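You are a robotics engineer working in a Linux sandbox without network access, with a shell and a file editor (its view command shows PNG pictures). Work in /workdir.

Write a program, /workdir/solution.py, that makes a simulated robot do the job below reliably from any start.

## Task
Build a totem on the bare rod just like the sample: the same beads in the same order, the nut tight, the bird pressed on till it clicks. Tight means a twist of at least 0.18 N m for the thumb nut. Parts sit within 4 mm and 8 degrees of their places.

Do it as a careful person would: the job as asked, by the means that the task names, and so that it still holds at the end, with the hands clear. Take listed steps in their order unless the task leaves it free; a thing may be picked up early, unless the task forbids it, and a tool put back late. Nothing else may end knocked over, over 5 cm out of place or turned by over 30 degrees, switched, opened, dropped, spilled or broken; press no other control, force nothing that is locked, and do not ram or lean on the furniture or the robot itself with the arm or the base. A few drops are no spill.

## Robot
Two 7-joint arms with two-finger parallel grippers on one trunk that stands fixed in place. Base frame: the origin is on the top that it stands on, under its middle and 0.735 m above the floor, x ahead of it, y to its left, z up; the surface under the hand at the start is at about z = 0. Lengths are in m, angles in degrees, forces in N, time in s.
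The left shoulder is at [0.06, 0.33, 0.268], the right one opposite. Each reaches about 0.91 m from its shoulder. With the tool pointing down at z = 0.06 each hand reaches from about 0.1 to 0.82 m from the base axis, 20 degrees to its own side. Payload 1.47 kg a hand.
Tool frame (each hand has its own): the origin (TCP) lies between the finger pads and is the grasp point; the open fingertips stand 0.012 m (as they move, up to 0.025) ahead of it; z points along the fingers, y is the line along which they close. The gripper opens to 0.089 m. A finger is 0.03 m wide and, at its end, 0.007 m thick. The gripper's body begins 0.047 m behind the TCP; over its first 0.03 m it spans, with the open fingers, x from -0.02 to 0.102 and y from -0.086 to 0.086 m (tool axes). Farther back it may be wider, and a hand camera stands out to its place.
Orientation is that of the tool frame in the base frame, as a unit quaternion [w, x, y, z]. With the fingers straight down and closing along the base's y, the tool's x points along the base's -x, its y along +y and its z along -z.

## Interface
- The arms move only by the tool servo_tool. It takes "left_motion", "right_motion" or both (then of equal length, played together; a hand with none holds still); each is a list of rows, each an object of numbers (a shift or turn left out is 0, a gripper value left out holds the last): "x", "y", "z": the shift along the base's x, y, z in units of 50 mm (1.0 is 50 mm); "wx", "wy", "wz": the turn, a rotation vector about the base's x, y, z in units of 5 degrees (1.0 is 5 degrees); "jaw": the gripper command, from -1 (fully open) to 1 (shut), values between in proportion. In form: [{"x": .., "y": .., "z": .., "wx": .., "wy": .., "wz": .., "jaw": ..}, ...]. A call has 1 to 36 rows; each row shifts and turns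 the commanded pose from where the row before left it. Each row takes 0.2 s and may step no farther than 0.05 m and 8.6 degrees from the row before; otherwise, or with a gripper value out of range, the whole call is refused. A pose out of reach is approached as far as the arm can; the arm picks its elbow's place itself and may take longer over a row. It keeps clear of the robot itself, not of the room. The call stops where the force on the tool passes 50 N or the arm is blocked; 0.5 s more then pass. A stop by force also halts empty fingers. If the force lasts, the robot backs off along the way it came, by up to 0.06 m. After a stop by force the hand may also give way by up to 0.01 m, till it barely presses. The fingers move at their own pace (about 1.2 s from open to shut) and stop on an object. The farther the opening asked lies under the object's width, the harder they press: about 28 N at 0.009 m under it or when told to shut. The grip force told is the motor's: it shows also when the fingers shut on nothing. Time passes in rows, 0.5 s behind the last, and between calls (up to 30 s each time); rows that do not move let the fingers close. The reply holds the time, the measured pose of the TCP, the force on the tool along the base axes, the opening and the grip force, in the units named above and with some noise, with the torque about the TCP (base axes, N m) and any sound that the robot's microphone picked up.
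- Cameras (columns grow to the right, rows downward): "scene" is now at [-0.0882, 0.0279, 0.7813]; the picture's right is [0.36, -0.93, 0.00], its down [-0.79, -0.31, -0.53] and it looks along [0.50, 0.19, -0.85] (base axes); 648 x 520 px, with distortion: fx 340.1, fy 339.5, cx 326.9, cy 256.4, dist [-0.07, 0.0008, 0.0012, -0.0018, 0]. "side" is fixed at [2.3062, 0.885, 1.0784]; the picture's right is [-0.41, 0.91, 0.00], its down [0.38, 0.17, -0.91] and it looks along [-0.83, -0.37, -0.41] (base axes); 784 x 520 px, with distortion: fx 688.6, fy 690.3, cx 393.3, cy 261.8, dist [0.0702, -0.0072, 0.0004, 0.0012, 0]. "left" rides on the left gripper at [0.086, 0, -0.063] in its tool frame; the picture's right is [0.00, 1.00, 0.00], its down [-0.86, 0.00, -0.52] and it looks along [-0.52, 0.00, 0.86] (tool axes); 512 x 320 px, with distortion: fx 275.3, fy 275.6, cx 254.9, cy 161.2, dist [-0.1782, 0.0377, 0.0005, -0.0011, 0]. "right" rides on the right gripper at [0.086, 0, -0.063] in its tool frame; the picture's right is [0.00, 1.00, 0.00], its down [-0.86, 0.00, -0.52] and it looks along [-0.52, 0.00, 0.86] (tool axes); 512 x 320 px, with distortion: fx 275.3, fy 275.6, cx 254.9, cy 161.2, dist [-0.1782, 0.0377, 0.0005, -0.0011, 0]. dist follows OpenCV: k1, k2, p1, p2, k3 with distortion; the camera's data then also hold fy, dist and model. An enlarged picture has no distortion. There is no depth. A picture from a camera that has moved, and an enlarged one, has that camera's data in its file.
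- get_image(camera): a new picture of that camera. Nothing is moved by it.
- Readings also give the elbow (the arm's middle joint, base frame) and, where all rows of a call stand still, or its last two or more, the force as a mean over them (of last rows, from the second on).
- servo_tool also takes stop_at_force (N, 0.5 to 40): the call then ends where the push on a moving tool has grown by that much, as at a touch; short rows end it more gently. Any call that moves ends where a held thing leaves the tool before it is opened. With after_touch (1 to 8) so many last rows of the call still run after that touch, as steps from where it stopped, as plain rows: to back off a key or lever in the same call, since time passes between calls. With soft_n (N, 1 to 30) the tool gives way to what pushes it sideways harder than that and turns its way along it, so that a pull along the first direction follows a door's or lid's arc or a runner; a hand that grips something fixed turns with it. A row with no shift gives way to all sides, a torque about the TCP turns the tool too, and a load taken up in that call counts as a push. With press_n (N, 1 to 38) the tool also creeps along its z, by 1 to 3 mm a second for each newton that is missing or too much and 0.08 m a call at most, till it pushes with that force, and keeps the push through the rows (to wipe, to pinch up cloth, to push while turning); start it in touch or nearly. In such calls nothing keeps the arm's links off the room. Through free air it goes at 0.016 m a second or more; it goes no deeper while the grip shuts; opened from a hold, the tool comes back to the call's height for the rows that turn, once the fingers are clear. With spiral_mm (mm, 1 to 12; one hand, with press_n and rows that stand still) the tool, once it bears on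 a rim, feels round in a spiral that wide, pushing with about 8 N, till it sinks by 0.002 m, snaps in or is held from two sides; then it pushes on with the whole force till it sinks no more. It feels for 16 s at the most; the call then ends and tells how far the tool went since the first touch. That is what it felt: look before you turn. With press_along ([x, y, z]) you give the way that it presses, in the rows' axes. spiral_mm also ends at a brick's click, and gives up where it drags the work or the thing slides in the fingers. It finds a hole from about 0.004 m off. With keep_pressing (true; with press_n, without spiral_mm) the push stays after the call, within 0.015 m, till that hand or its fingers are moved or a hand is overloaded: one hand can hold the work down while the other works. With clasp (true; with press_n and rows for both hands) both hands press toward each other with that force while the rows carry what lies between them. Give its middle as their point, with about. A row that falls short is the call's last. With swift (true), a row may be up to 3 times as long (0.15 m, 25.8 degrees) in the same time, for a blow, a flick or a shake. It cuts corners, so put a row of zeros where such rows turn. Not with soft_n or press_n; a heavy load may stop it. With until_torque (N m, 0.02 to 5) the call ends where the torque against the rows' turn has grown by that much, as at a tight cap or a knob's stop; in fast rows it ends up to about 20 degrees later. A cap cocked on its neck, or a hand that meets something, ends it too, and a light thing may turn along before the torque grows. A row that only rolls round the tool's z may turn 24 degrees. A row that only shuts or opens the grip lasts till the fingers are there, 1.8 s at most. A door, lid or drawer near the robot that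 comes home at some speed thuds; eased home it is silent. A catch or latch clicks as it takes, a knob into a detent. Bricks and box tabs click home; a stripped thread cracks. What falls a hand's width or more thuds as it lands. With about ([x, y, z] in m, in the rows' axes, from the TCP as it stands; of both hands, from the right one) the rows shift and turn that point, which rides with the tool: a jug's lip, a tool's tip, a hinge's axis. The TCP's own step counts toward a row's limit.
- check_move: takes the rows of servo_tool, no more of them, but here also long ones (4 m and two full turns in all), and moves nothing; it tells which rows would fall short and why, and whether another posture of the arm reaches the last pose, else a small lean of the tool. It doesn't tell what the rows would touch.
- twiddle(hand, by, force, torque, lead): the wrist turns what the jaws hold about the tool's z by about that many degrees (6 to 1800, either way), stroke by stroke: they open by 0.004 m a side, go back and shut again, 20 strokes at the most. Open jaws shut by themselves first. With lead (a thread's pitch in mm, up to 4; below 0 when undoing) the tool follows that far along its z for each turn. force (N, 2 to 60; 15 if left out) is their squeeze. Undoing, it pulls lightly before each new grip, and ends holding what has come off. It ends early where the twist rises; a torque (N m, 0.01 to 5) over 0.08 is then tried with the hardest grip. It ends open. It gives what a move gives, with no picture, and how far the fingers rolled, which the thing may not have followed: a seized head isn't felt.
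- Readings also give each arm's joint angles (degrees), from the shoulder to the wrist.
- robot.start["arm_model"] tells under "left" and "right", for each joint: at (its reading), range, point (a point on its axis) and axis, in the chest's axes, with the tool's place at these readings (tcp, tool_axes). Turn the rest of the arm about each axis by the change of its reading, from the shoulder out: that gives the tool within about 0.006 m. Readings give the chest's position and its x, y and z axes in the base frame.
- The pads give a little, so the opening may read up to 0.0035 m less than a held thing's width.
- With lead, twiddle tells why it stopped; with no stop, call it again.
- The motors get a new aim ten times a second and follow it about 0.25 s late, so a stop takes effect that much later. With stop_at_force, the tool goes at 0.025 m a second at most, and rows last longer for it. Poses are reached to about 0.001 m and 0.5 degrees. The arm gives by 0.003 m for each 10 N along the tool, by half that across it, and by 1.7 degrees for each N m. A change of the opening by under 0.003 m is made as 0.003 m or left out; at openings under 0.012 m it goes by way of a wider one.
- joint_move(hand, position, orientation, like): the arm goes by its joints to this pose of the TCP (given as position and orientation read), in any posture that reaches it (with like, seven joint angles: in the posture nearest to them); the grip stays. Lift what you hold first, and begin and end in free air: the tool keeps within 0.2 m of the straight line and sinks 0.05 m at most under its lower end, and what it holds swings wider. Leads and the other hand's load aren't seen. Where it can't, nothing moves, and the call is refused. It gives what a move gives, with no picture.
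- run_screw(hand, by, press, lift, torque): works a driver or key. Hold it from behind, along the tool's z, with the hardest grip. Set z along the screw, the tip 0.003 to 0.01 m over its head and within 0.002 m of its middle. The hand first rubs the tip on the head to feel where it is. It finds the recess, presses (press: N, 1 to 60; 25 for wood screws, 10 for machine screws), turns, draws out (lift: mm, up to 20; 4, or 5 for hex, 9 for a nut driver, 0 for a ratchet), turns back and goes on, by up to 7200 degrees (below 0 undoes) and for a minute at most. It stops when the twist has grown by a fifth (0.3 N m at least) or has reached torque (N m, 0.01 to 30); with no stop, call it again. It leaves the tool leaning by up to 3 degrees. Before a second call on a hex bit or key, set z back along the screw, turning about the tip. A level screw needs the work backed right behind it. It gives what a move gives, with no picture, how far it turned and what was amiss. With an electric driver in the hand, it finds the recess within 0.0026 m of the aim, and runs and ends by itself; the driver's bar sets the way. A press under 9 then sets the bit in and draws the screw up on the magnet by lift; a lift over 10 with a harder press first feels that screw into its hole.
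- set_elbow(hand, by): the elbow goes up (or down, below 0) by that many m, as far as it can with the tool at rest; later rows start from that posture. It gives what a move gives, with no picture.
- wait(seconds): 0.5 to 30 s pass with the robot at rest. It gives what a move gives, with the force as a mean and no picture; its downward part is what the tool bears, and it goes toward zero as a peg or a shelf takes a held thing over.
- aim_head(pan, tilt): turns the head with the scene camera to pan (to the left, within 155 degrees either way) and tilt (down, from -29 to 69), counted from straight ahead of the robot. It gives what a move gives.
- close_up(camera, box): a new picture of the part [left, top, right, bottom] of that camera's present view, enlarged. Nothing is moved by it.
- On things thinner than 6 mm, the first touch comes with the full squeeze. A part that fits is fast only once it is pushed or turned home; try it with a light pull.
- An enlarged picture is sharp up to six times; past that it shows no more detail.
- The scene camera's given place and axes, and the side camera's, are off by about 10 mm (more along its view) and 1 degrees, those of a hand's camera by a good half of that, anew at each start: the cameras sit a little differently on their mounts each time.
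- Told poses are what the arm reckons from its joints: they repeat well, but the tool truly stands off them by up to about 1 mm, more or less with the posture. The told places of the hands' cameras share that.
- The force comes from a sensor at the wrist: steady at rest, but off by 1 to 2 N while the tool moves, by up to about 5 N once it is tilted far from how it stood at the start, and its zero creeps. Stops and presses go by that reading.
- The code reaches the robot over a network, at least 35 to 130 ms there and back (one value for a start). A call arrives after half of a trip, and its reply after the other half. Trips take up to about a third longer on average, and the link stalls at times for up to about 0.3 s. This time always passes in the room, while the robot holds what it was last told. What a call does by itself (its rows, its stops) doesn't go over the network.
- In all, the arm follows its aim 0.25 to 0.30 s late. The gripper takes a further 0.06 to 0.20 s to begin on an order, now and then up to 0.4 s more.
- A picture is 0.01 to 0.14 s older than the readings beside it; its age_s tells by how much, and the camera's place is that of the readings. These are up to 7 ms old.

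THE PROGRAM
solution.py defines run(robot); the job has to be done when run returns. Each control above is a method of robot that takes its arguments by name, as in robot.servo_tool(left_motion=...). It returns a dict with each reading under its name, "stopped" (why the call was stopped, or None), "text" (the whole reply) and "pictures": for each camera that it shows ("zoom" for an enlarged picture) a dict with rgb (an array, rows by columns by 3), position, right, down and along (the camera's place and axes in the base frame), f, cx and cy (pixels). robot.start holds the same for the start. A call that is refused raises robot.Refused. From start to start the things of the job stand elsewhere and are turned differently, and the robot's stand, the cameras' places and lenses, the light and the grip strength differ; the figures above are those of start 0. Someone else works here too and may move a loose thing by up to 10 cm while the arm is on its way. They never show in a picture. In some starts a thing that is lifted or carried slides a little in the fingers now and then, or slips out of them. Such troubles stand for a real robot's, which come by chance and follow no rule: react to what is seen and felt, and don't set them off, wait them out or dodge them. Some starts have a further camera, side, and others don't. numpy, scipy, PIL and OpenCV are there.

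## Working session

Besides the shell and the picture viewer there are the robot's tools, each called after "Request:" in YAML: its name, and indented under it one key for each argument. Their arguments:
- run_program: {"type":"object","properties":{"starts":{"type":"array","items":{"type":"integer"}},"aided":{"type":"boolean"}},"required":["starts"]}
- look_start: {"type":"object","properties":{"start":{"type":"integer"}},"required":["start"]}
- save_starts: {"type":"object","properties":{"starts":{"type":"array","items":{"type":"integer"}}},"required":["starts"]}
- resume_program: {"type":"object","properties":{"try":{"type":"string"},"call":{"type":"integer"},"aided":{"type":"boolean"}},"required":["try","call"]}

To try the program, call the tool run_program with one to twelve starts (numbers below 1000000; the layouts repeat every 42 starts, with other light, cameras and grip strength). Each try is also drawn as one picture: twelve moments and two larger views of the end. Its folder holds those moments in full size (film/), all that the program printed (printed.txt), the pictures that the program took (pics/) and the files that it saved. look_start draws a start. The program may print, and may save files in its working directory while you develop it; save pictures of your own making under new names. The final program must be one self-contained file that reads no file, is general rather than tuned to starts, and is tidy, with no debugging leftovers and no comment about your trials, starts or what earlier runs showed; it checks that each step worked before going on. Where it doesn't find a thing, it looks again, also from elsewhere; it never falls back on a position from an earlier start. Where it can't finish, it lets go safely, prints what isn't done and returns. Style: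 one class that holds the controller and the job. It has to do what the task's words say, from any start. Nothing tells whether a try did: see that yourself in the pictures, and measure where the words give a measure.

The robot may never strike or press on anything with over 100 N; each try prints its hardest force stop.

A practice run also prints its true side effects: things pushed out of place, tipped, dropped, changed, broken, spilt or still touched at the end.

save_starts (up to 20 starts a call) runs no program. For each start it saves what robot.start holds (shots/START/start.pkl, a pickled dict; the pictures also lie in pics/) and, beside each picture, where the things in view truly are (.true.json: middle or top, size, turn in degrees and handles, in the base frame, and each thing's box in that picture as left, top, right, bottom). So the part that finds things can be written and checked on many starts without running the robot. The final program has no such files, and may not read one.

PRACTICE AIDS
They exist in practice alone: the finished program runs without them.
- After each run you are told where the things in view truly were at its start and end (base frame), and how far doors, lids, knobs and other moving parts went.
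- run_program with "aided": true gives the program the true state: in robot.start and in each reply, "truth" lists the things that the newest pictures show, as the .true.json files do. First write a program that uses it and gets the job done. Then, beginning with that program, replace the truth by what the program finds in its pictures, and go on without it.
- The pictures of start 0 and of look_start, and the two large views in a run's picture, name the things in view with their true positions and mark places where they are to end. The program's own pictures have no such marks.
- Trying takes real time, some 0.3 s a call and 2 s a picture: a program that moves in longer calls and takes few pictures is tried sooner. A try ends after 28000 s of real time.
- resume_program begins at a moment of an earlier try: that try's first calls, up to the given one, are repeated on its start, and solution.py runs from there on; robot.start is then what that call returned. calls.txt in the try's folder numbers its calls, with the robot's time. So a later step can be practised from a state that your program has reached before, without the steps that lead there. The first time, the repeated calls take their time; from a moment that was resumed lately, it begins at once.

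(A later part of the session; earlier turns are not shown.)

View /tmp/m.png

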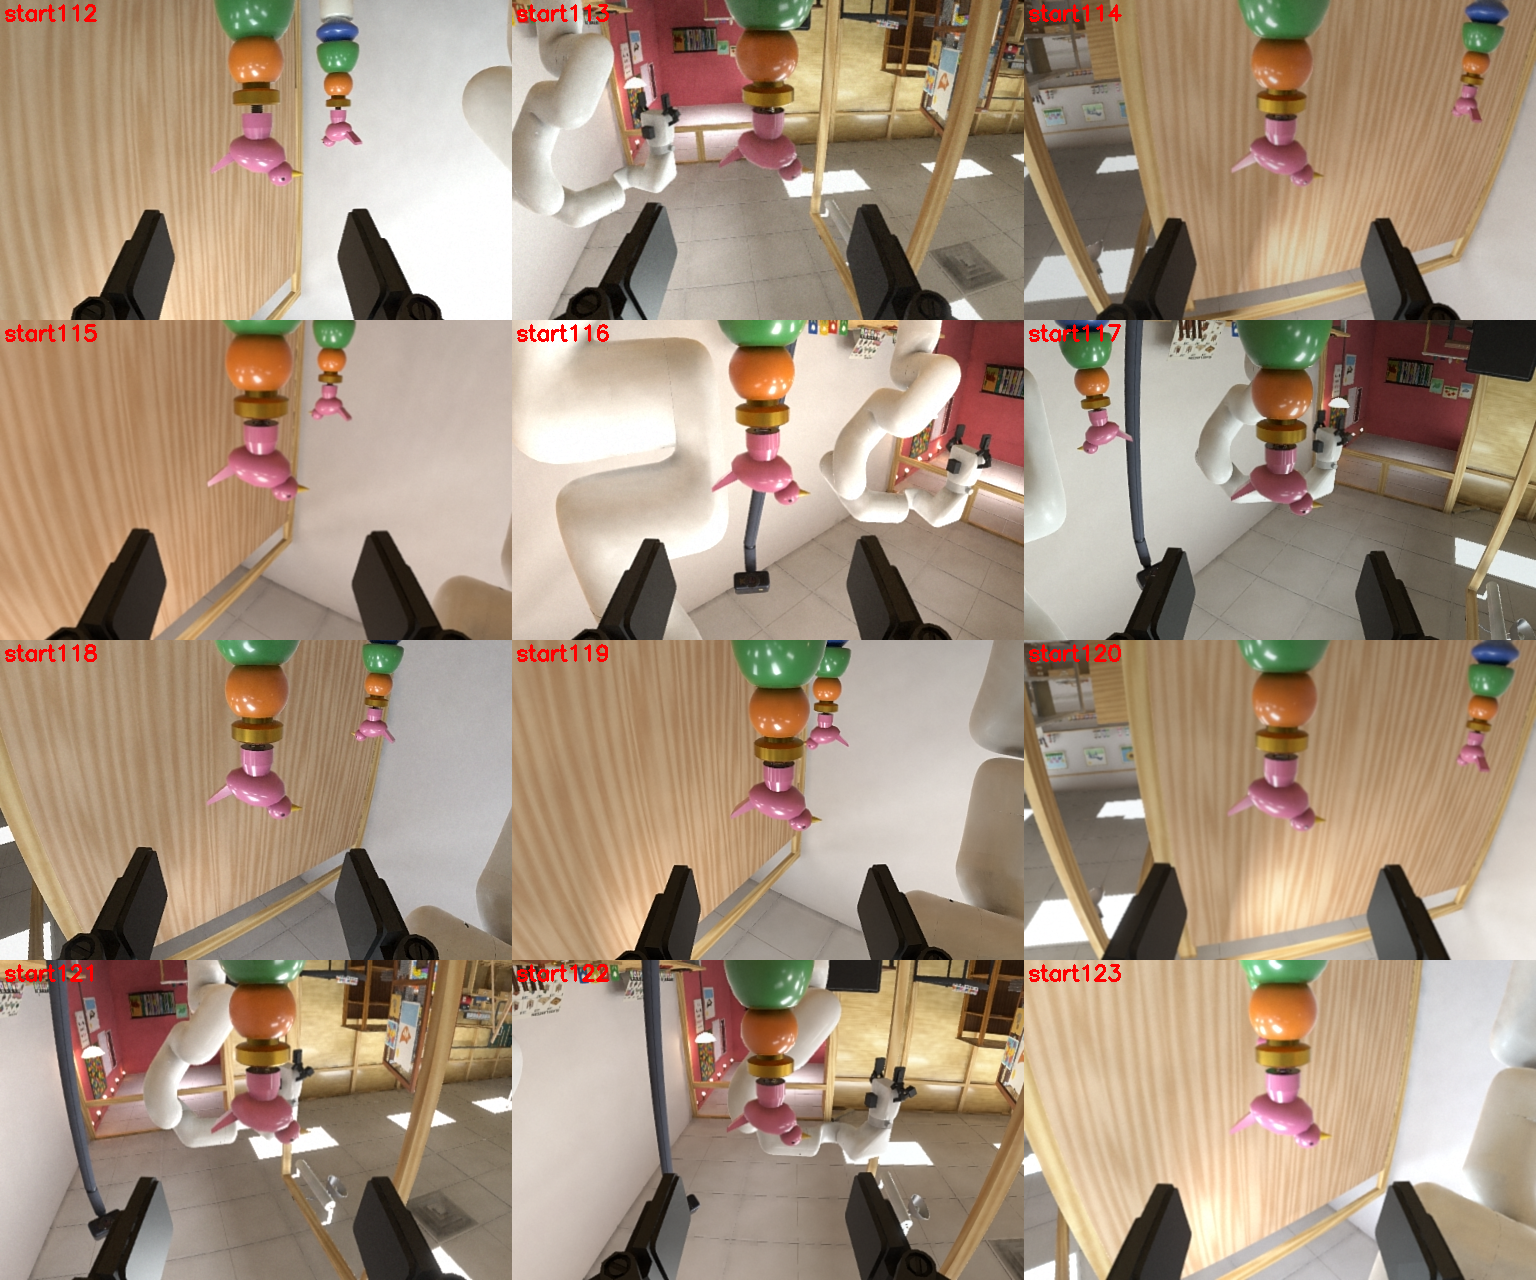

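```bash
cd /workdir; sed -n 520,980p solution.py
```

```text
        block = np.vstack([corners * (half - 0.0027 * (1 - face)) + [0, 0, half[2]] for face in np.eye(3)])
        rod = self.lathe([(0.0039, self.BASE_TOP), (0.0037, self.ROD_TOP - 0.0007), (0.0032, self.ROD_TOP)], 16)
        tip = [(0.0032, self.ROD_TOP)]
        for name, parts, ends in (("sample", [block], []), ("stand", [block, rod], tip), ("rod", [rod], tip)):
            kinds.append(Record(name=name, colours=[self.GREY], parts=parts, ends=ends, heart=self.BASE_TOP * self.UP))
        return {kind.name: kind for kind in kinds}

    # ------------------------------------------------------------------ pictures

    def colour_gap(self, rgb, colour):
        """How far the hue and saturation of each pixel are from the colour with this number."""
        log = np.log(rgb + 6)
        near, far = (complex(*end) for end in list(self.COLOURS.values())[colour])
        along = (log[..., 0] - log[..., 1] + 1j * (log[..., 2] - log[..., 1]) - near) / (far - near)
        return np.abs(along - along.real.clip(0, 1)) * abs(far - near)

    def develop(self, hand, picture):
        """A hand camera's picture, freed of distortion and colour cast, with a colour label per pixel (-1: none)."""
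        lens = np.array([[picture["f"], 0, picture["cx"]], [0, picture["fy"], picture["cy"]], [0, 0, 1]])
        size = (np.array(picture["rgb"].shape[1::-1]) * 1.2).astype(int)
        pinhole = np.array([[picture["f"], 0, size[0] / 2], [0, picture["f"], size[1] / 2], [0, 0, 1]])
        maps = cv2.initUndistortRectifyMap(lens, np.array(picture["dist"]), None, pinhole, size.tolist(), cv2.CV_32FC1)
        rgb = cv2.remap(picture["rgb"], *maps, cv2.INTER_CUBIC, borderMode=cv2.BORDER_REPLICATE).astype(np.float32)
        rgb = cv2.GaussianBlur(rgb, (0, 0), 0.6)
        inside = cv2.erode(cv2.remap(np.ones(picture["rgb"].shape[:2], np.uint8), *maps, cv2.INTER_NEAREST), None) > 0
        if hand not in self.balance:
            wood = rgb[inside & (np.abs(np.log((rgb + 6) / (rgb[..., 1:2] + 6) / self.WOOD_TINT)) < 0.13).all(axis=2)]
            tint = np.median(np.vstack([(wood + 6) / (wood[:, 1:2] + 6), self.WOOD_TINT]), axis=0)
            self.balance[hand] = (self.WOOD_TINT / tint).astype(np.float32)
        rgb *= self.balance[hand]
        gaps = [self.colour_gap(rgb, colour) for colour in range(len(self.COLOURS))]
        label = np.where(inside, np.argmin(gaps, axis=0), -1)
        axes = Rotation.from_matrix(np.transpose([picture[key] for key in ("right", "down", "along")])).as_matrix()
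        robot, loads = [self.balls_along(self.MAST)], {}
        for arm in self.HANDS:
            centres, radii, link = self.body(arm, self.joints(arm)[None])
            robot.append(np.c_[centres[0], radii][(link != 6) | (arm != hand)])
            if self.held[arm]:
                loads[self.held[arm].kind.name] = np.r_[self.carried(arm).position, self.held[arm].kind.reach]
        return Record(hand=hand, rgb=rgb, label=label.astype(np.int8), f=picture["f"], centre=size / 2,
                      position=np.array(picture["position"]), axes=axes, robot=np.vstack(robot), loads=loads)

    def look(self, hand):
        return self.develop(hand, self.robot.get_image(camera=hand)["pictures"][hand])

    def camera(self, view):
        """The camera's place and axes, corrected for how it sits on its mount."""
        mount = self.mounts[view.hand]
        return view.position + view.axes @ mount[:3], view.axes @ cv2.Rodrigues(mount[3:])[0]

    def project(self, view, points):
        origin, axes = self.camera(view)
        local = (points - origin) @ axes
        return view.centre + view.f * local[..., :2] / np.maximum(local[..., 2:], 0.01)

    def ground(self, view, pixel, height):
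        """The point at this height that a pixel shows."""
        origin, axes = self.camera(view)
        ray = axes @ np.r_[(pixel - view.centre) / view.f, 1]
        return origin + ray * (origin[2] - height) / max(-ray[2], 0.01)

    def labels(self, view, points):
        """The colour label that the picture has at each point, -1 where it is outside."""
        u, v = np.moveaxis(np.round(self.project(view, points)).astype(int), -1, 0)
        rows, columns = view.label.shape
        return np.where((u >= 0) & (u < columns) & (v >= 0) & (v < rows), view.label[v % rows, u % columns], -1)

    @staticmethod
    def hidden(origin, points, balls):
        """Which points cannot be seen from the origin for the balls."""
        rays, centres = points - origin, balls[:, :3] - origin
        length = np.linalg.norm(rays, axis=1, keepdims=True)
        along = rays / length @ centres.T
        nearest = along.clip(0, length)
        return ((centres ** 2).sum(axis=1) - nearest * (2 * along - nearest) < balls[:, 3] ** 2).any(axis=1)

    def visible(self, view, points, name=None):
        """Which points of the named thing are in the picture, and not behind the robot, its load or a tower."""
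        origin = self.camera(view)[0]
        balls = [view.robot] + [ball for load, ball in view.loads.items() if load != name]
        seen = (self.labels(view, points) >= 0) & ~self.hidden(origin, points, np.vstack(balls))
        for tower, top in (("sample", self.TOTEM_TOP), ("stand", self.stack_top())):
            if tower not in self.things:
                continue
            foot, axes = self.things[tower].position, self.things[tower].axes
            if tower != name:
                half = self.BASE_SIDE / 2
                box = np.array([[-half, -half, 0], [half, half, self.BASE_TOP - 0.002]])
                crossings = (box - (origin - foot) @ axes)[:, None] / ((points - origin) @ axes + 1e-12)
                seen &= crossings.min(axis=0).max(axis=1) > crossings.max(axis=0).min(axis=1).clip(max=1)
            if top > self.BASE_TOP:
                beads = self.balls_along([(foot + [0, 0, self.BASE_TOP + 0.02], foot + [0, 0, top - 0.01], 0.028)])
                beads[beads[:, 2] > self.ROD_TOP, 3] = 0.042
                seen &= (points[:, 2] > top) | ~self.hidden(origin, points, beads)
        return seen

    # ------------------------------------------------------------------ fitting shapes to pictures

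    def outline(self, view, thing):
        """Visible points on a thing's silhouette and its hole's rim, their picture normals, and which are the rim's."""
        kind, origin = thing.kind, self.camera(view)[0]
        slim = kind.name == "nut" and (origin - thing.position) @ thing.axes[:, 2] > 0.03
        clouds = [thing.position + part @ thing.axes.T for part in (self.kinds["slim nut"] if slim else kind).parts]
        solids = len(clouds)
        for radius, height in kind.ends:
            toward = (origin - thing.position) @ thing.axes - [0, 0, height]
            if toward[2] * np.sign(height) > 0.25 * np.linalg.norm(toward):
                clouds.append(thing.position + self.lathe([(radius, height)]) @ thing.axes.T)
        rings = []
        for cloud in clouds:
            pixels = self.project(view, cloud)
            order = cv2.convexHull(pixels.astype(np.float32), returnPoints=False).ravel()
            order = np.r_[order, order[0]]
            sides = np.diff(pixels[order], axis=0)
            lengths = np.linalg.norm(sides, axis=1) + 1e-9
            rings.append((cloud[order], pixels[order[:-1]], sides[:, ::-1] * [1, -1] / lengths[:, None], lengths))
        found = []
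        for index, (corners, _, normals, lengths) in enumerate(rings):
            run = np.r_[0, np.cumsum(lengths)]
            at = np.linspace(0, run[-1], int(np.clip(run[-1] / 2, 12, 160)), endpoint=False)
            side = np.searchsorted(run, at, "right") - 1
            share = ((at - run[side]) / lengths[side])[:, None]
            depth = np.linalg.norm(corners - origin, axis=1, keepdims=True)
            share = share * depth[side] / (share * depth[side] + (1 - share) * depth[side + 1])
            points = corners[side] + share * (corners[side + 1] - corners[side])
            pixels, free = self.project(view, points), np.ones(len(at), bool)
            for other, (_, starts, outward, _) in enumerate(rings[:solids]):
                if index != other and index < solids:
                    free &= (pixels @ outward.T - (starts * outward).sum(axis=1)).max(axis=1) > 1.5
            found.append((points[free], normals[side][free], np.full(free.sum(), index >= solids)))
        points, normals, rim = map(np.concatenate, zip(*found))
        seen = self.visible(view, points, kind.name)
        return points[seen], normals[seen], rim[seen]

    def edges(self, view, thing, span):
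        """Searches across the expected outline, span pixels either way, for the thing's edges in the picture."""
        points, normals, rim = self.outline(view, thing)
        if len(points) < 6:
            return None
        steps = np.arange(-span - 2.5, span + 2.6, 0.5)
        across = (self.project(view, points)[:, None] + steps[:, None] * normals[:, None]).astype(np.float32)
        rgb = cv2.remap(view.rgb, across, None, cv2.INTER_LINEAR, borderMode=cv2.BORDER_REPLICATE)
        gap = np.min([self.colour_gap(rgb, colour) for colour in thing.kind.colours], axis=0)
        gap[rim] = 0.3 * np.log(rgb[rim].sum(axis=2) + 20)
        change = np.linalg.norm(rgb[:, 6:-4] - rgb[:, 4:-6], axis=2)
        agreement = ((gap[:, 10:] + gap[:, 8:-2] - gap[:, :-10] - gap[:, 2:-8]) / 0.25).clip(0.15, 1)
        if thing.kind.name in ("stand", "rod"):
            agreement[points[:, 2] > 2 * self.BASE_TOP] = 1
        steps = steps[5:-5]
        best = np.argmax(change * agreement * np.exp(-0.5 * (steps / span) ** 2), axis=1).clip(1, len(steps) - 2)
        rows = np.arange(len(points))
        low, peak, high = (change[rows, best + k] for k in (-1, 0, 1))
        offset = steps[best] + (0.25 * (high - low) / np.maximum(2 * peak - low - high, 1e-6)).clip(-0.5, 0.5)
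        inner, middle, outer = (rgb[rows, best + k] for k in (2, 5, 8))
        contrast = np.linalg.norm(outer - inner, axis=1) / (middle.mean(axis=1) + 20)
        weight = (contrast / 0.18).clip(0, 1) * np.sqrt(agreement[rows, best])
        return Record(points=points, normals=normals, rim=rim, offset=offset, weight=weight)

    def adjust(self, things, views, spans, mounts=False):
        """Shifts and turns the things, and on request the cameras' mounts, till the outlines meet the pictures' edges.

        A thing's leeway tells how far it may be off, and spans how many pixels each round searches.
        """
        count = len(things)
        mount_leeway = self.MOUNTED if mounts else np.full(6, 1e-9)
        stiffness = np.diag(np.concatenate([thing.leeway for thing in things] + [mount_leeway] * 2) ** -2.0)
        moved = np.r_[np.zeros(6 * count), *(self.mounts[hand] * mounts for hand in self.HANDS)]
        for span in spans:
            rows, offsets, weights = [], [], []
            for view in views:
                origin, axes = self.camera(view)
                column = 6 * (count + self.HANDS.index(view.hand))
                for index, thing in enumerate(things):
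                    edge = self.edges(view, thing, span)
                    if edge:
                        local = (edge.points - origin) @ axes
                        in_depth = -(edge.normals * local[:, :2]).sum(axis=1) / local[:, 2]
                        pull = np.c_[edge.normals, in_depth] * view.f / local[:, 2:]
                        lever, push = edge.points - thing.position, pull @ axes.T
                        row = np.zeros((len(local), len(moved)))
                        row[:, 6 * index:6 * index + 6] = np.c_[push, np.cross(lever, push)]
                        row[:, column:column + 6] = -np.c_[pull, np.cross(local, pull)]
                        # Blur makes a whole outline look a little wider or narrower, so its size counts for little.
                        mean = 0.93 * np.outer(~edge.rim, edge.weight * ~edge.rim) / (edge.weight @ ~edge.rim + 1e-6)
                        rows.append(row - mean @ row)
                        offsets.append(edge.offset - mean @ edge.offset)
                        weights.append(edge.weight)
            if not rows:
                return
            J, offset, weight = map(np.concatenate, (rows, offsets, weights))
            step = np.zeros(len(moved))
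            for scale in (span, span / 2, span / 4, span / 4):
                trusted = J.T * weight / (1 + ((offset - J @ step) / scale) ** 2) ** 2
                step = np.linalg.solve(trusted @ J + stiffness, trusted @ offset - stiffness @ moved)
            moved += step
            for thing, change in zip(things, step.reshape(-1, 6)):
                thing.position = thing.position + change[:3]
                thing.axes = cv2.Rodrigues(change[3:])[0] @ thing.axes
            if mounts:
                self.mounts = dict(zip(self.HANDS, moved[-12:].reshape(2, 6).copy()))

    def match(self, thing, views, blur=1.2):
        """How well the pictures bear out a thing's outline, colour and open hole, from 0 (or not shown) to 1."""
        outline, hole = [0] * 5, [0.3] * 2
        for view in views:
            within = blur * max(1, 0.0009 * view.f / np.linalg.norm(thing.position - view.position))
            edge = self.edges(view, thing, 2 * within)
            if edge and (~edge.rim).sum() > 8:
                met = edge.weight / (1 + (edge.offset / within) ** 4)
                inner = 0.7 * edge.points + 0.3 * (thing.position + thing.kind.heart @ thing.axes.T)
                coloured = np.isin(self.labels(view, inner[~edge.rim]), thing.kind.colours).mean()
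                outline += list(met[~edge.rim] * min(1, 0.3 + coloured + (thing.kind.name == "rod")))
                hole += list(met[edge.rim])
        outline, hole = np.mean(outline), np.mean(hole)
        if thing.kind.name not in self.TURNED or thing.leeway is self.THREADED:
            return 0.9 * outline
        # Between the fingers, the hole may be outside the picture and the flanks in shadow.
        if np.linalg.norm(thing.position - views[-1].position) < 0.135:
            return (2 * outline + hole) / 3
        return outline * (0.2 + 0.8 * hole)

    def best_fit(self, guesses, views, keep=3, spans=(6, 4, 2.5, 2, 2)):
        """Fits the most promising of the guesses at a thing's pose. Gives the best one, with its match as score."""
        if len(guesses) > keep:
            guesses = sorted(guesses, key=lambda guess: -self.match(guess, views, blur=3))[:keep]
        for guess in guesses:
            self.adjust([guess], views, spans)
            guess.score = self.match(guess, views)
        return max(guesses, key=lambda guess: guess.score)

    # ------------------------------------------------------------------ finding things

    def grey_blocks(self, views):
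        """The things on the table that look most like a totem's base."""
        cell = 0.005
        x, y = np.meshgrid(np.arange(0, 0.95, cell), np.arange(-0.5, 0.85, cell), indexing="ij")
        grid = np.c_[x.ravel(), y.ravel(), np.full(x.size, self.BASE_TOP)]
        seen = np.array([self.visible(view, grid) for view in views])
        grey = np.array([self.labels(view, grid) == self.GREY for view in views]) & seen
        seen, grey = (votes.sum(axis=0).reshape(x.shape).astype(np.float32) for votes in (seen, grey))
        radius = np.hypot(*np.mgrid[-26:27, -26:27]) * cell

        def share(patch):
            patch = (patch / patch.sum()).astype(np.float32)
            return cv2.filter2D(grey, -1, patch) / (cv2.filter2D(seen, -1, patch) + 0.05)

        response = (share(radius < 0.06) - share((radius > 0.095) & (radius < 0.13))).ravel()
        blocks = []
        while response.max() > 0.25 and len(blocks) < 8:
            foot, greyness = grid[response.argmax()] * [1, 1, 0], response.max()
            response[np.linalg.norm(grid[:, :2] - foot[:2], axis=1) < 0.11] = 0
            guesses = [self.thing("sample", foot, self.turn("z", yaw)) for yaw in range(0, 90, 15)]
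            for guess in guesses:
                self.adjust([guess], views, (12, 8))
            blocks.append(self.best_fit(guesses, views))
            blocks[-1].greyness = greyness
        return [block for block in blocks if block.score > self.FAIR_MATCH and self.on_table(block.position)]

    def colourful(self, block, views):
        """The share of the height above a block at which the pictures show colour."""
        shares = []
        for shift in np.mgrid[-1:2, -1:2, :1].reshape(3, -1).T * 0.012:
            rod = block.position + shift + np.outer(np.arange(0.07, 0.32, 0.005), self.UP)
            labels = np.concatenate([self.labels(view, rod)[self.visible(view, rod)] for view in views])
            shares.append((labels > self.GREY).sum() / (len(labels) + 5))
        return max(shares)

    def find_towers(self, views):
        """Notes where the stand is, and the sample if that is not known yet. True if both are known then."""
        blocks = self.grey_blocks(views)
        if "sample" not in self.things:
            evidence = [block.score * self.colourful(block, views) for block in blocks]
            if max(evidence, default=0) < 0.5 / len(views) ** 0.6:
                return False
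            self.things["sample"] = blocks[np.argmax(evidence)]
        stands = [self.best_fit([self.thing("stand", block.position, block.axes)], views) for block in blocks
                  if block.greyness > 0.7 and np.linalg.norm(block.position - self.things["sample"].position) > 0.1]
        stand = max(stands, key=lambda stand: stand.score, default=None)
        if stand is None or stand.score < 0.37:
            return False
        self.things["stand"] = stand
        return True

    def spots(self, views, kind):
        """Patches of a kind's colour and about its size over the table, as (view, pixel), the largest of each place."""
        found = []
        for view in views:
            mask = view.label == kind.colours[0]
            if kind.colours[0] == self.GREY:
                mask &= view.rgb[..., 2] > 1.15 * np.median(view.rgb[view.label == self.WOOD, 2])
            mask = cv2.morphologyEx(mask.astype(np.uint8), cv2.MORPH_OPEN, np.ones((3, 3), np.uint8))
            _, _, stats, middles = cv2.connectedComponentsWithStats(mask)
            for area, pixel in zip(stats[1:, cv2.CC_STAT_AREA], middles[1:]):
                point = self.ground(view, pixel, 0.016)
                full = np.pi * (view.f * kind.reach / ((point - view.position) @ view.axes[:, 2])) ** 2
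                if 0.15 < area / full < 2.5 and self.visible(view, point[None])[0] and self.lies_on_table(view, pixel):
                    found.append((area, point, view, pixel))
        spots = []
        for _, point, view, pixel in sorted(found, key=lambda spot: -spot[0]):
            if all(np.linalg.norm(point - spot[0]) > 0.006 for spot in spots):
                spots.append((point, view, pixel))
        return [spot[1:] for spot in spots]

    @staticmethod
    def on_table(point):
        return -0.1 < point[0] < 0.92 and -0.5 < point[1] < 0.8

    def lies_on_table(self, view, pixel):
        """Whether what a pixel shows has the table's wood around it, or the stand's base under it."""
        point = self.ground(view, pixel, 0.016)
        ring = point + self.lathe([(0.04, -0.016), (0.055, -0.016)])
        around = self.labels(view, ring)[self.visible(view, ring)]
        on_base = self.support(self.ground(view, pixel, self.BASE_TOP + 0.016)) > 0
        return on_base or self.on_table(point) and (around == self.WOOD).sum() > 0.3 * len(around)

    def rest_poses(self, name, tumbled):
        """How a thing lies as laid out, or may lie after a fall: tilt, axes at all headings, leeway, handicap."""
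        poses = [(83, 8.5, 0), (83, 171.5, 0)] if name == "bird" else [(0, 0, 0)]
        poses += [(tilt, 90, 0.1) for tilt in self.TUMBLED.get(name, ()) if tumbled]
        for tilt, roll, handicap in poses:
            yaws = np.arange(0, 360, 20 if name == "bird" or tilt % 180 else 360)
            leeway = self.LEANING if handicap and tilt % 180 else self.RESTING
            yield tilt, self.turn("z", yaws) @ self.turn("x", tilt) @ self.turn("z", roll), leeway, handicap

    def support(self, point):
        """The height of what lies under a point: the stand's base or the table."""
        stand = self.things["stand"]
        return self.BASE_TOP * (np.abs((point - stand.position) @ stand.axes)[:2].max() < self.BASE_SIDE / 2)

    def identify(self, names, views, tumbled=False):
        """Looks for the named loose things in the pictures and notes their poses. Gives the names not found."""
        fits = []
        for name in names:
            kind, poses = self.kinds[name], self.rest_poses(name, tumbled)
            for (view, pixel), (tilt, turns, leeway, handicap) in product(self.spots(views, kind), poses):
                for level in {0, self.support(self.ground(view, pixel, self.BASE_TOP + 0.016)) * tumbled}:
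                    place = self.ground(view, pixel, level - (kind.cloud @ turns[0, 2]).min())
                    if self.taken(place, names) or self.support(place) != level:
                        continue
                    guesses = [self.thing(name, place, axes, leeway) for axes in turns]
                    fit = self.best_fit(guesses, views, 4, (10, 6, 4, 2.5, 2))
                    fitted_tilt = np.degrees(np.arccos(fit.axes[2, 2].clip(-1, 1)))
                    if fit.score > self.GOOD_MATCH and abs(fitted_tilt - tilt) < 16:
                        fits.append((handicap - fit.score, fit))
        missing = list(names)
        for _, fit in sorted(fits, key=lambda ranked: ranked[0]):
            if fit.kind.name in missing and not self.taken(fit.position, missing):
                self.things[fit.kind.name] = fit
                missing.remove(fit.kind.name)
        return missing

    def taken(self, point, ignored):
        """Whether another known thing is at this place."""
        return any(np.linalg.norm((point - thing.position)[:2]) < 0.02
                   for name, thing in self.things.items() if name not in ignored)

    def read_totem(self, tower, view):
        """The names of the beads on a tower's rod, from the bottom up: the stack that best explains a side view."""
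        foot, origin = self.things[tower].position, self.camera(view)[0]

        def agreement(stack):
            painted = np.full(view.label.shape, -2, np.int8)
            for kind, middle in sorted(stack, key=lambda bead: -np.linalg.norm(bead[1] - origin)):
                hull = cv2.convexHull(np.round(16 * self.project(view, middle + kind.cloud)).astype(np.int32))
                cv2.fillConvexPoly(painted, hull, kind.colours[0], shift=4)
            return np.count_nonzero(painted == view.label), np.count_nonzero(painted >= 0)

        def grown(stack, level):
            right, painted = agreement(stack)
            best = right - 0.4 * painted, [kind.name for kind, _ in stack]
            for kind in [self.kinds[name] for name in self.TURNED if name not in best[1] + ["nut"]]:
                bead = kind, foot + (level + kind.height / 2) * self.UP
                if level + kind.height < self.ROD_TOP and np.dot(agreement([bead]), (1, -0.12)) > 0:
                    best = max(best, grown(stack + [bead], level + kind.height))
            return best

        return max(grown([], self.BASE_TOP + error) for error in (-0.004, 0, 0.004))[1]

    def stack_top(self, names=None):
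        """The height up to which the named things, or those threaded so far, cover a rod."""
        return self.BASE_TOP + sum(self.kinds[name].height for name in (self.threaded if names is None else names))

    def thing(self, name, position, axes, leeway=RESTING):
        return Record(kind=self.kinds[name], position=position, axes=axes, leeway=leeway)

    def carried(self, hand):
        """What a hand holds, as a thing in the base frame."""
        p, R = self.pose(hand)
        load = self.held[hand]
        return self.thing(load.kind.name, p + R @ load.position, R @ load.axes, self.SLIDING)

    # ------------------------------------------------------------------ looking around

    def use(self, hand):
        """Makes room for a hand by parking the other one."""
        self.park(self.other(hand))
        return hand

    def overviews(self, hand):
        """Pictures of all parts of the table, one by one."""
        for x, y, yaw in ((0.3, 0.05, 300), (0.6, 0.05, 20), (0.55, 0.35, 100), (0.25, 0.4, 190)):
            yaws = range(yaw - 40, yaw + 41, 20)
            if self.watch(self.use(hand), np.array([x, y, 0]), (0.5, 0.55, 0.6), (20, 30, 10), yaws):
                yield self.look(hand)

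    def close_views(self, hand):
        """Pictures from close over the loose things, from three sides."""
        loose = np.array([thing.position for name, thing in self.things.items() if name in self.TURNED])
        crowding = np.exp(-(np.linalg.norm(loose - loose[:, None], axis=2) / 0.12) ** 2).sum(axis=1)
        for first in (0, 120, 240):
            if any(self.watch(self.use(hand), place, (0.18, 0.22), (31, 21, 41), range(first, first + 80, 20))
                   for place in loose[np.argsort(-crowding)]):
                yield self.look(hand)

    def survey(self):
        """Finds the two towers from afar, then the loose things, and with them how the cameras sit on their mounts."""
        self.move("right", np.r_[self.pose("right")[0][:2], 0.41])
        views = []
        for yaw in (90, 55, 110, 35, 130, 15):
            if self.watch("right", np.array([0.35, 0.25, 0.1]), (0.65, 0.7), (45, 35), (yaw, yaw - 10, yaw + 10)):
                views.append(self.look("right"))
                if len(views) > 1 and self.find_towers(views):
                    break
        self.require("stand" in self.things, "the sample and the stand were not found")
        views += self.overviews("left")
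        self.adjust(list(self.things.values()), views, (12, 10, 8, 6, 4, 3), mounts=True)
        self.identify([*self.TURNED, "bird"], views)
        self.adjust(list(self.things.values()), views, (4, 3), mounts=True)
        views += [*self.close_views("right"), *self.close_views("left")]
        self.adjust(list(self.things.values()), views, (10, 8, 6, 4, 3, 2, 2), mounts=True)
        self.identify([name for name in (*self.TURNED, "bird") if name not in self.things], views)
        self.table += [thing.position for thing in self.things.values()]
        self.astray = self.things["stand"].position

    def side_views(self, tower):
        """Pictures of a tower from the side, one by one, each from another place."""
        middle = self.things[tower].position + [0, 0, 0.16]
        for hand, yaws in product(self.HANDS, self.SIDES):
            if self.watch(self.use(hand), middle, (0.36, 0.42, 0.5), (70, 60, 50), yaws):
                yield self.look(hand)

    def read_sample(self):
        """The sample's beads from the bottom up, once two pictures agree on a stack that fills the rod."""
        readings = []
        for view in self.side_views("sample"):
            beads = self.read_totem("sample", view)
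            if beads in readings and self.stack_top(beads) > self.ROD_TOP - 0.04:
                return beads
            readings.append(beads)
        raise RuntimeError("the sample could not be read")

    def confirm(self, name, views, least=GOOD_MATCH, flips=(0,)):
        """Refits a thing near its known pose. False, with nothing changed, if the pictures do not show it there."""
        known = self.things[name]
        guesses = [self.thing(name, known.position, known.axes @ self.turn("x", flip), known.leeway) for flip in flips]
        fit = self.best_fit(guesses, views, spans=(14, 8, 4, 2.5, 2))
        if fit.score > least:
            self.things[name] = fit
        return fit.score > least

    def review(self, name, views):
```

```bash
cd /workdir; sed -n 980,1444p solution.py
```

```text
    def review(self, name, views):
        """Updates the poses of the loose things that the newest picture shows. True if the named one is among them."""
        shown = [other for other, thing in self.things.items() if other not in ("stand", "sample")
                 and self.visible(views[-1], thing.position + 1.3 * thing.kind.cloud[::7] @ thing.axes.T).all()]
        missing = self.identify([other for other in shown if other != name and not self.confirm(other, views)], views)
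        if name in self.things and self.confirm(name, views, self.SURE_MATCH):
            return True
        missing = self.identify([name] + [other for other in missing if other in self.things], views, tumbled=True)
        return name not in missing or name in self.things and self.confirm(name, views, self.FAIR_MATCH)

    def search(self, name, near):
        """Looks for a thing that has gone astray: around a point first, then all over the table, and on the rod."""
        def pictures():
            for hand in self.HANDS:
                for yaws in self.SIDES:
                    if self.watch(self.use(hand), near * [1, 1, 0], (0.36, 0.42, 0.5), (25, 35, 15, 45), yaws):
                        yield self.look(hand)
                yield from self.overviews(hand)

        views = []
        for view in pictures():
            views.append(view)
            if self.on_rod(name, view) or len(views) > 1 and self.review(name, views[-3:]):
                return
        raise LookupError(f"the {name} is nowhere to be seen")

    def lost(self, name, trouble):
        """Forgets a thing's pose, so that it is looked for afresh. Gives the error to raise."""
        self.astray = self.things.pop(name).position
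        return RuntimeError(trouble)

    def seat(self, name):
        """The height of a thing's middle once it is home."""
        return (self.BIRD_FOOT if name == "bird" else self.stack_top()) + self.kinds[name].height / 2

    def on_rod(self, name, view):
        """Notes the thing as threaded if the picture shows it on the rod, right on top of what is there already."""
        place = self.things["stand"].position + (self.seat(name) + self.NUT_TRAVEL * (name == "nut")) * self.UP
        turns = range(0, 360, 20) if name == "bird" else (0,)
        fit = self.best_fit([self.thing(name, place, self.turn("z", yaw), self.THREADED) for yaw in turns], [view])
        if fit.score > self.FAIR_MATCH and np.linalg.norm(fit.position - place) < 0.007:
            self.threaded.append(name)
            self.topmost = fit
        return name in self.threaded

    # ------------------------------------------------------------------ picking up and setting down

    @staticmethod
    def grip_point(thing):
        return thing.position + thing.axes @ thing.kind.grip

    def grasps(self, thing):
        """Groups of tool axes that close across a thing's hole, the upright ones first, and the place for the tool."""
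        kind, upright = thing.kind, abs(thing.axes[2, 2]) > 0.99
        across = thing.axes[:, 0] if upright else np.cross(self.UP, thing.axes[:, 2])
        heading = np.degrees(np.arctan2(across[1], across[0]))
        groups = [np.arange(0, 360, 15)] if upright and kind.name != "bird" else [[heading + 90], [heading - 90]]
        for tilt in (0, -15, 15, -30, -45, 30):
            for yaws in groups:
                R = self.facing(yaws, tilt)
                p = self.grasp_place(thing, R[0])
                if (p[2] - thing.position[2]) * abs(R[0, 2, 0]) < 0.012:
                    yield p, R

    def grasp_place(self, thing, R):
        """Where the tool goes to take a thing: as low over its grip as the fingertips allow."""
        point = self.grip_point(thing)
        dip = self.fingertip(thing.kind.width - 0.003) * abs(R[2, 2]) + 0.015 * abs(R[2, 0])
        return np.r_[point[:2], max(point[2], self.support(point) + dip + 0.003)]

    @staticmethod
    def in_tool(thing, p, R):
        return Record(kind=thing.kind, position=(thing.position - p) @ R, axes=R.T @ thing.axes)

    def approach(self, name, whim):
        """Takes a hand over a thing, if possible in a way from which that hand can go on to thread it. Gives the hand.

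        whim (0 to 2) leaves the heading to chance, so that a new attempt differs from the last one.
        """
        thing = self.things[name]
        ways = [(hand, p, R) for hand in self.HANDS for p, R in self.grasps(thing)]
        ways.sort(key=lambda way: abs(way[2][0, 2, 0]) + 0.3 * (way[0] == "right")
                  + 0.6 * (way[2][0, :, 0] @ thing.axes[:, 2] > 0.5))
        for onward, care, (hand, p, R) in product((True, False), self.CARES, ways):
            opening, places = thing.kind.width + 0.004 + 0.012 * care, np.tile(p, (len(R), 1))
            plan = [(places + 0.08 * self.UP, R), (places, R)], self.dice.uniform(0, whim, len(R))
            if not self.feasible(hand, *plan, opening=opening, care=care, work=name):
                continue
            load = self.in_tool(thing, p, R[0])
            if onward and not self.feasible(hand, *self.threadings(load), opening=opening, load=load, care=care,
                                            work="stand"):
                continue
            self.grip(self.use(hand), opening)
            if self.go(hand, *plan, cares=[care], work=name) is not None:
                return hand
        self.nudge(name)
        raise self.lost(name, "no hand could get around it")

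    def fetch(self, name, whim):
        """Picks a thing up and lifts it. Gives the hand that holds it."""
        expected = self.things[name]
        hand = self.approach(name, whim)
        views = [self.look(hand)]
        if not self.review(name, views):
            raise self.lost(name, "it is no longer where it was")
        thing, R = self.things[name], self.pose(hand)[1]
        self.require(np.linalg.norm(thing.position - expected.position) < 0.012, "it lies elsewhere now")
        if abs(thing.axes[2, 2]) < 0.99:
            closing, hole = R[:, 1], thing.axes[:, 2]
            R = self.turn("z", np.degrees(np.arctan(closing @ hole / (np.cross(closing, self.UP) @ hole)))) @ R
        p = self.grasp_place(thing, R)
        self.move(hand, p + 0.05 * self.UP, R)
        down = self.move(hand, p, R, stop_at_force=5)
        views.append(self.look(hand))
        # Which way up the nut lies shows only from this close.
        there = self.confirm(name, views[1:], self.FAIR_MATCH, (0, 180) if name == "nut" else (0,))
        if not (down and there and np.linalg.norm(self.things[name].position - thing.position) < 0.005):
            self.shift(hand, 0.08 * self.UP)
            raise self.lost(name, "it moved, or something is in the way")
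        leeway = np.maximum(thing.leeway, [0, 0, 0.0012, 0, 0, 0])
        thing = self.thing(name, thing.position, self.things[name].axes, leeway)
        self.adjust([thing], views, (4, 2.5, 2))
        self.grip(hand, 0)
        # Fingers that are told to shut would squirt a round thing away if it slid.
        self.grip(hand, self.opening(hand) - 0.004)
        p, R = self.pose(hand)
        thing.position = thing.position - R[:, 1] * ((self.grip_point(thing) - p) @ R[:, 1])
        thing.leeway = np.r_[0.003, 0.003, 0.0001, thing.leeway[3:].clip(0.03 * (name == "bird"), 0.1)]
        self.best_fit([thing], [self.look(hand)])
        if not self.holds(hand) or thing.score < self.FAIR_MATCH:
            self.let_go(hand, thing.kind.width + 0.012)
            raise self.lost(name, "the fingers missed it")
        self.held[hand] = self.in_tool(thing, p, R)
        self.taken_at = p[2] - self.support(p), R
        del self.things[name]
        self.require(self.shift(hand, 0.08 * self.UP), "the lift was stopped")
        self.load_slid(hand, self.look(hand))
        return hand

    def load_slid(self, hand, view):
        """Checks that the load is still between the fingers, and notes where it is if it has slid. True if it has."""
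        was = self.carried(hand)
        guesses = [self.thing(was.kind.name, was.position - drop * self.UP, was.axes, self.SLIDING)
                   for drop in np.arange(0, 0.02, 0.003)]
        now = self.best_fit(guesses, [view])
        self.require(self.holds(hand) and now.score > self.FAIR_MATCH, "it slipped")
        turned = now.axes[:, 2] @ was.axes[:, 2] <= np.cos(np.radians(2.5))
        if np.linalg.norm(now.position - was.position) < 0.002 and not turned:
            return False
        self.held[hand] = self.in_tool(now, *self.pose(hand))
        depth = min(self.held[hand].position[2], self.grip_point(self.held[hand])[2])
        self.require(depth < self.fingertip(self.opening(hand)) - 0.002, "it slid to the fingertips")
        return True

    def let_go(self, hand, opening):
        """Opens the fingers and draws the hand back along them."""
        self.grip(hand, opening)
        self.held[hand] = None
        self.shift(hand, -0.08 * self.pose(hand)[1][:, 2])

    def spot_costs(self, spots, ignored=None):
        """How ill spots on the table suit a thing: close to the others, or far from the middle between the arms."""
        room = [np.linalg.norm(spots - (x, y), axis=1) - radius
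                for name, x, y, radius, _ in self.columns() if name != ignored]
        return 15 * np.linalg.norm(spots - (0.42, 0.03), axis=1) + 150 * np.maximum(0.07 - np.min(room, axis=0), 0)

    def nudge(self, name):
        """Pushes a thing that no hand can get around a little way toward free room, with the back of a finger."""
        thing, R = self.things[name], self.facing(np.tile(np.arange(0, 360, 15), 2))
        way = R[:, :, 1] * np.repeat([[1], [-1]], len(R) // 2, axis=0)
        height = self.support(thing.position) + self.fingertip(0) + 0.005
        behind = np.r_[thing.position[:2], height] - thing.kind.reach * way
        start, end = behind - 0.016 * way, behind + 0.02 * way
        cost = sum(self.spot_costs((thing.position + by * way)[:, :2], name) for by in (0.015, 0.03, 0.045))
        for hand in self.HANDS:
            self.grip(self.use(hand), 0)
            choice = self.go(hand, [(start + 0.08 * self.UP, R), (start, R), (end, R)], cost, work=name)
            if choice is not None:
                if self.move(hand, start[choice], stop_at_force=4):
                    self.move(hand, end[choice], step=0.002, stop_at_force=4)
                self.shift(hand, 0.08 * self.UP)
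                return

    def set_down(self, hand):
        """Puts the load down as it lay before, on a free spot that lies well for both arms."""
        load, (height, R) = self.held[hand], self.taken_at
        corners = np.array(self.table)[self.dice.integers(len(self.table), size=(400, 3))]
        spots = np.einsum("ij,ijk->ik", self.dice.dirichlet(np.ones(3), 400), corners)[:, :2]
        cost = self.spot_costs(spots)
        best = np.repeat(np.argsort(cost)[:40], 4)
        p, R = np.c_[spots[best], np.full(len(best), height)], self.turn("z", self.dice.uniform(0, 360, len(best))) @ R
        opening = self.opening(hand) + 0.016
        choice = self.go(hand, [(p + 0.08 * self.UP, R), (p, R)], cost[best], opening=opening, load=load)
        self.require(choice is not None, "there is no place to put it down")
        self.move(hand, p[choice] - 0.0005 * self.UP, stop_at_force=4)
        thing = self.carried(hand)
        self.astray = thing.position
        self.let_go(hand, opening)

    def free_hands(self):
        """After a setback: puts down what a hand still holds, and lets a fallen thing come to rest."""
        for hand in self.HANDS * 3:
            try:
                if self.held[hand]:
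                    self.command("wait", seconds=2)
                    load = self.carried(hand)
                    self.astray = load.position
                    off_rod = np.linalg.norm((load.position - self.things["stand"].position)[:2])
                    if off_rod < 0.008 and load.position[2] - load.kind.height / 2 < self.ROD_TOP - 0.004:
                        self.let_go(hand, load.kind.width + 0.014)
                    elif self.holds(hand):
                        self.set_down(hand)
                    self.held[hand] = None
            except (RuntimeError, self.robot.Refused) as trouble:
                print(f"Setting down: {trouble}.")

    # ------------------------------------------------------------------ threading

    def threadings(self, load):
        """Poses and costs of the ways to thread a load: look at the rod twice, slip on, swing aside, lower, draw back.

        With the fingers down the palm meets the rod's tip early, so the hand may swing about the bead, which the rod
        holds upright. What lies the wrong way up in the fingers goes on the rod just for such a swing, and can be
        turned over then.
        """
        kind, seat = load.kind, self.seat(load.kind.name)
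        through = max(self.ROD_TOP - kind.height / 2 - 0.004, seat)
        rows = []
        for way_up in (1, -1):
            axis = way_up * load.axes[:, 2]
            lean, skew = np.degrees([np.arctan2(-axis[0], -axis[2]), np.arcsin(axis[1])])
            if way_up < 0 and kind.name in self.ONE_WAY_UP:
                ends = [(-90, through, 0)] * int(abs(lean) < 50)
            elif kind.name in self.FASTENERS:
                ends = [(lean, seat, 0)]
            else:
                ends = [(swung, min(seat + fall, through), 100 * fall + 8 * (swung != lean))
                        for swung in (lean, 50, -75) for fall in (0.005, 0.02, 0.035, 0.05, 0.065, 0.08)
                        if abs(swung - lean) < 95]
            rows += [(yaw, lean, skew, *end) for yaw in range(0, 360, 20) for end in ends if abs(lean) < 115]
        yaw, lean, skew, swung, low, cost = np.reshape(rows, (-1, 6)).T
        R, aside = (self.turn("z", yaw) @ self.turn("x", skew) @ self.facing(0, tilt) for tilt in (lean, swung))

        def place(height, axes):
            return self.things["stand"].position + np.multiply.outer(height, self.UP) - axes @ load.position, axes

        over = place(self.ROD_TOP + kind.height / 2 + 0.015, R)
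        back = over[0] - R[:, :, 2] * (0.04 + 0.045 * R[:, 2, :1].clip(0, 1))
        lowered = place(low, aside)
        return [(back + 0.03 * R[:, :, 1], R), (back - 0.03 * R[:, :, 1], R), over, place(through, R),
                place(through, aside), lowered, (lowered[0] - 0.08 * aside[:, :, 2], aside)], cost

    def rod_tip(self, views):
        """Where two close pictures show the rod's tip, or None if the stand is not where it was."""
        def rod_on(stand, spans):
            return self.best_fit([self.thing("rod", stand.position, stand.axes, self.UPRIGHT_ROD)], views, spans=spans)

        known = self.things["stand"]
        rod = rod_on(known, (3, 2, 2))
        if rod.score < self.SURE_MATCH:
            rod = rod_on(self.best_fit([self.thing("stand", known.position, known.axes)], views), (5, 4, 3, 2, 2))
        if rod.score < 0.15:
            return None
        tip = rod.position + self.ROD_TOP * rod.axes[:, 2]
        known.position[:2] += 0.4 * (tip - known.position)[:2]
        return tip

    def caught(self, hand):
        """Whether the rod holds the load from both sides."""
        side, pushes = self.pose(hand)[1][:, 1], []
        for by in (0.0015 * (side + self.UP), -0.003 * side, 0.0015 * side):
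            self.shift(hand, by)
            pushes.append(self.force(hand) @ side)
        return pushes[1] - pushes[0] > 2

    def slip_on(self, hand, tip):
        """Lowers the load over the rod's tip, feeling for the hole if need be. True if it went on."""
        def sunk():
            return tip[2] - self.carried(hand).position[2] + self.held[hand].kind.height / 2

        def on():
            # The bird's socket is too shallow to go by the height alone.
            return sunk() > 0.001 and self.caught(hand) if self.held[hand].kind.name == "bird" else sunk() > 0.006

        self.shift(hand, np.r_[tip[:2] - self.carried(hand).position[:2], sunk() + 0.005])
        for force in (3, 4):
            self.shift(hand, (sunk() - 0.009) * self.UP, step=0.001, stop_at_force=force)
            if on():
                return True
        if self.holds(hand):
            self.servo(hand, [{}] * 2, press_n=4, spiral_mm=4, press_along=[0, 0, -1])
        if on():
            return True
        self.shift(hand, 0.03 * self.UP)
        return False

    def swivel(self, hand, spin, by=(0, 0, 0)):
        """Turns the hand about the point where it grips its load."""
        self.shift(hand, by, spin, about=(self.pose(hand)[1] @ self.grip_point(self.held[hand])).tolist())

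    def ease(self, hand, free):
        """Follows the rod's push and twist on a threaded bead, as against the free readings, till it runs loose."""
        for _ in range(4):
            heading = np.cross(self.pose(hand)[1][:, 1], self.UP)
            push, cant = (self.force(hand) - free.force) * [1, 1, 0], (self.torque(hand) - free.torque) @ heading
            if np.linalg.norm(push) > 1.8 or abs(cant) > free.doubt:
                self.swivel(hand, heading * np.radians(np.clip(10 * cant, -1.3, 1.3)), 0.0003 * push.clip(-5, 5))

    def slide(self, hand, height, free):
        """Slides a threaded bead till its middle is at this height."""
        for force in (4, 5, 6, 8, 10, 12, 15, 18):
            self.ease(hand, free)
            gap = self.carried(hand).position[2] - height
            if abs(gap) < 0.003 or not self.holds(hand):
                return
            if self.shift(hand, -gap * self.UP, step=0.005, stop_at_force=force, soft_n=2):
                return

    def swing(self, hand, R, free):
        """Swings the hand to the given axes about a bead on the rod's tip, so that it turns between the fingers."""
        load, spin = self.held[hand], self.spin(self.pose(hand)[1], R)
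        if np.linalg.norm(spin) > 0.1:
            self.slide(hand, self.ROD_TOP - load.kind.height / 2 - 0.004, free)
            pivot, upright = self.grip_point(load), self.carried(hand).axes
            # The sensor's zero shifts as the hand tilts.
            free.doubt = 0.2
            slack = 0.07 * spin / np.linalg.norm(spin)
            for part in ((spin + slack) / 2, (spin + slack) / 2, -slack):
                self.ease(hand, free)
                self.swivel(hand, part)
            load.axes = self.pose(hand)[1].T @ upright
            load.position = pivot - load.axes @ load.kind.grip

    def thread(self, hand):
        """Puts the load on the rod, as far down as it goes without force or as the hand can take it."""
        for _ in range(5):
            load = self.held[hand]
            poses, cost = self.threadings(load)
            choice = self.go(hand, poses, cost, opening=self.opening(hand) + 0.014, load=load, work="stand")
            self.require(choice is not None, "this hand cannot bring it to the rod")
            _, beside, over, _, _, (p, R), _ = [(p[choice], R[choice]) for p, R in poses]
            views = [self.look(hand)]
            self.require(self.move(hand, *beside), "the move over the rod was stopped")
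            views.append(self.look(hand))
            if self.load_slid(hand, views[-1]):
                continue
            tip = self.rod_tip(views)
            if tip is None:
                found = self.find_towers(views) or self.find_towers(list(self.overviews(hand)))
                self.require(found, "the stand is gone")
                continue
            self.require(self.move(hand, *over), "the move over the rod was stopped")
            free = Record(force=self.force(hand), torque=self.torque(hand), doubt=0.07)
            if not self.slip_on(hand, tip):
                continue
            height = (p + R @ load.position)[2]
            self.swing(hand, R, free)
            if load.kind.name in self.ONE_WAY_UP and self.carried(hand).axes[2, 2] < 0:
                self.slide(hand, self.ROD_TOP + load.kind.height / 2 + 0.02, free)
                continue
            if load.kind.name in self.FASTENERS:
                self.shift(hand, (height - self.carried(hand).position[2]) * self.UP, step=0.002, stop_at_force=4)
            else:
                self.slide(hand, height, free)
            return
        raise RuntimeError("it does not go on the rod")

    def mount(self, name):
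        """Gets a thing onto the rod, with a new attempt after each setback."""
        for attempt in range(12):
            try:
                if name not in self.things:
                    self.search(name, self.astray)
                if name in self.threaded:
                    return
                hand = self.fetch(name, whim=2 * (attempt > 1))
                self.thread(hand)
                if name == "bird":
                    self.grip(hand, 0)
                    self.press(hand, 0.014, 22)
                self.astray = self.things["stand"].position
                self.let_go(hand, self.opening(hand) + 0.014)
                if self.on_rod(name, self.look(hand)):
                    return
            except (RuntimeError, self.robot.Refused) as trouble:
                print(f"The {name}: {trouble}.")
                self.free_hands()
        raise RuntimeError(f"the {name} is not on the rod")

    # ------------------------------------------------------------------ nut and bird

    def come_down(self, place, yaws, roll, opening):
        """Brings a hand, fingers down, to a place on the rod, with room to roll clockwise there. Gives the hand."""
        p = np.tile(place, (len(yaws), 1))
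        rolled = [(p, self.facing(yaws - roll * share)) for share in (0, 1.1, 0.5)]
        poses = [(p + 0.06 * self.UP, self.facing(yaws)), *rolled]
        for care, hand in product(self.CARES, self.HANDS):
            self.grip(self.use(hand), opening)
            if self.go(hand, poses, 0 * yaws, cares=[care], settled=roll > 0, work="stand") is not None:
                self.move(hand, place, stop_at_force=4)
                return hand
        raise RuntimeError("no hand reaches the top of the rod")

    def tighten(self):
        """Spins the nut down with the fingertips till it is tight.

        The elbow swings as the wrist rolls, so the hand rolls back after each stroke and stays in the planned room.
        """
        seat = self.things["stand"].position + (self.stack_top() + 0.012) * self.UP
        hand = self.come_down(seat + self.NUT_TRAVEL * self.UP, np.arange(0, 360, 20.0), self.STROKE, 0.046)
        axes, tight = self.pose(hand)[1], False
        for _ in range(50):
            if not tight and self.pose(hand)[0][2] > seat[2] - 0.006:
                self.move(hand, self.pose(hand)[0], axes)
                reply = self.command("twiddle", hand=hand, by=self.STROKE, force=15, torque=0.26, lead=1.25)
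                tight = "torque asked" in (reply["stopped"] or "")
        home = self.pose(hand)[0][2] < seat[2] + 0.003
        self.let_go(hand, 0.05)
        self.require(tight and home, "the nut is not tight")

    def press(self, hand, travel, force):
        """Presses down in small steps till the bird clicks, by this much and with this force at the most."""
        self.snapped, unloaded = False, self.force(hand)[2]
        for _ in range(int(travel / 0.001)):
            if not self.snapped and self.force(hand)[2] - unloaded < force:
                self.shift(hand, -0.001 * self.UP)

    def press_bird(self):
        """Presses on the bird's back with shut fingertips, if it has not clicked yet."""
        for force in (30, 40):
            if not self.snapped:
                beak = self.topmost.axes[:, 0]
                height = self.BIRD_FOOT + 0.037 + self.fingertip(0)
                back = self.things["stand"].position - 0.003 * beak + height * self.UP
                yaws = np.degrees(np.arctan2(beak[1], beak[0])) + np.array([90, -90, 75, -75, 105, -105])
                hand = self.come_down(back + 0.013 * self.UP, yaws, 0, 0)
                self.press(hand, 0.03, force)
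                self.shift(hand, 0.08 * self.UP)
        self.require(self.snapped, "the bird did not click")

    def work(self):
        """Does the job. Where a step fails for good, it frees the hands and tells what is not done."""
        undone = ["beads", "nut", "bird"]
        try:
            self.survey()
            undone[:1] = self.read_sample()
            while undone:
                self.mount(undone[0])
                if undone[0] == "nut":
                    self.tighten()
                elif undone[0] == "bird":
                    self.press_bird()
                del undone[0]
        except (RuntimeError, LookupError, ValueError, self.robot.Refused) as trouble:
            print(f"The totem is not finished: {trouble}. Not done: {', '.join(undone)}.")
            self.free_hands()
        for hand in self.HANDS:
            try:
                self.park(hand)
            except (RuntimeError, self.robot.Refused) as trouble:
                print(f"The {hand} arm is not parked: {trouble}.")


def run(robot):
    TotemBuilder(robot).work()
```

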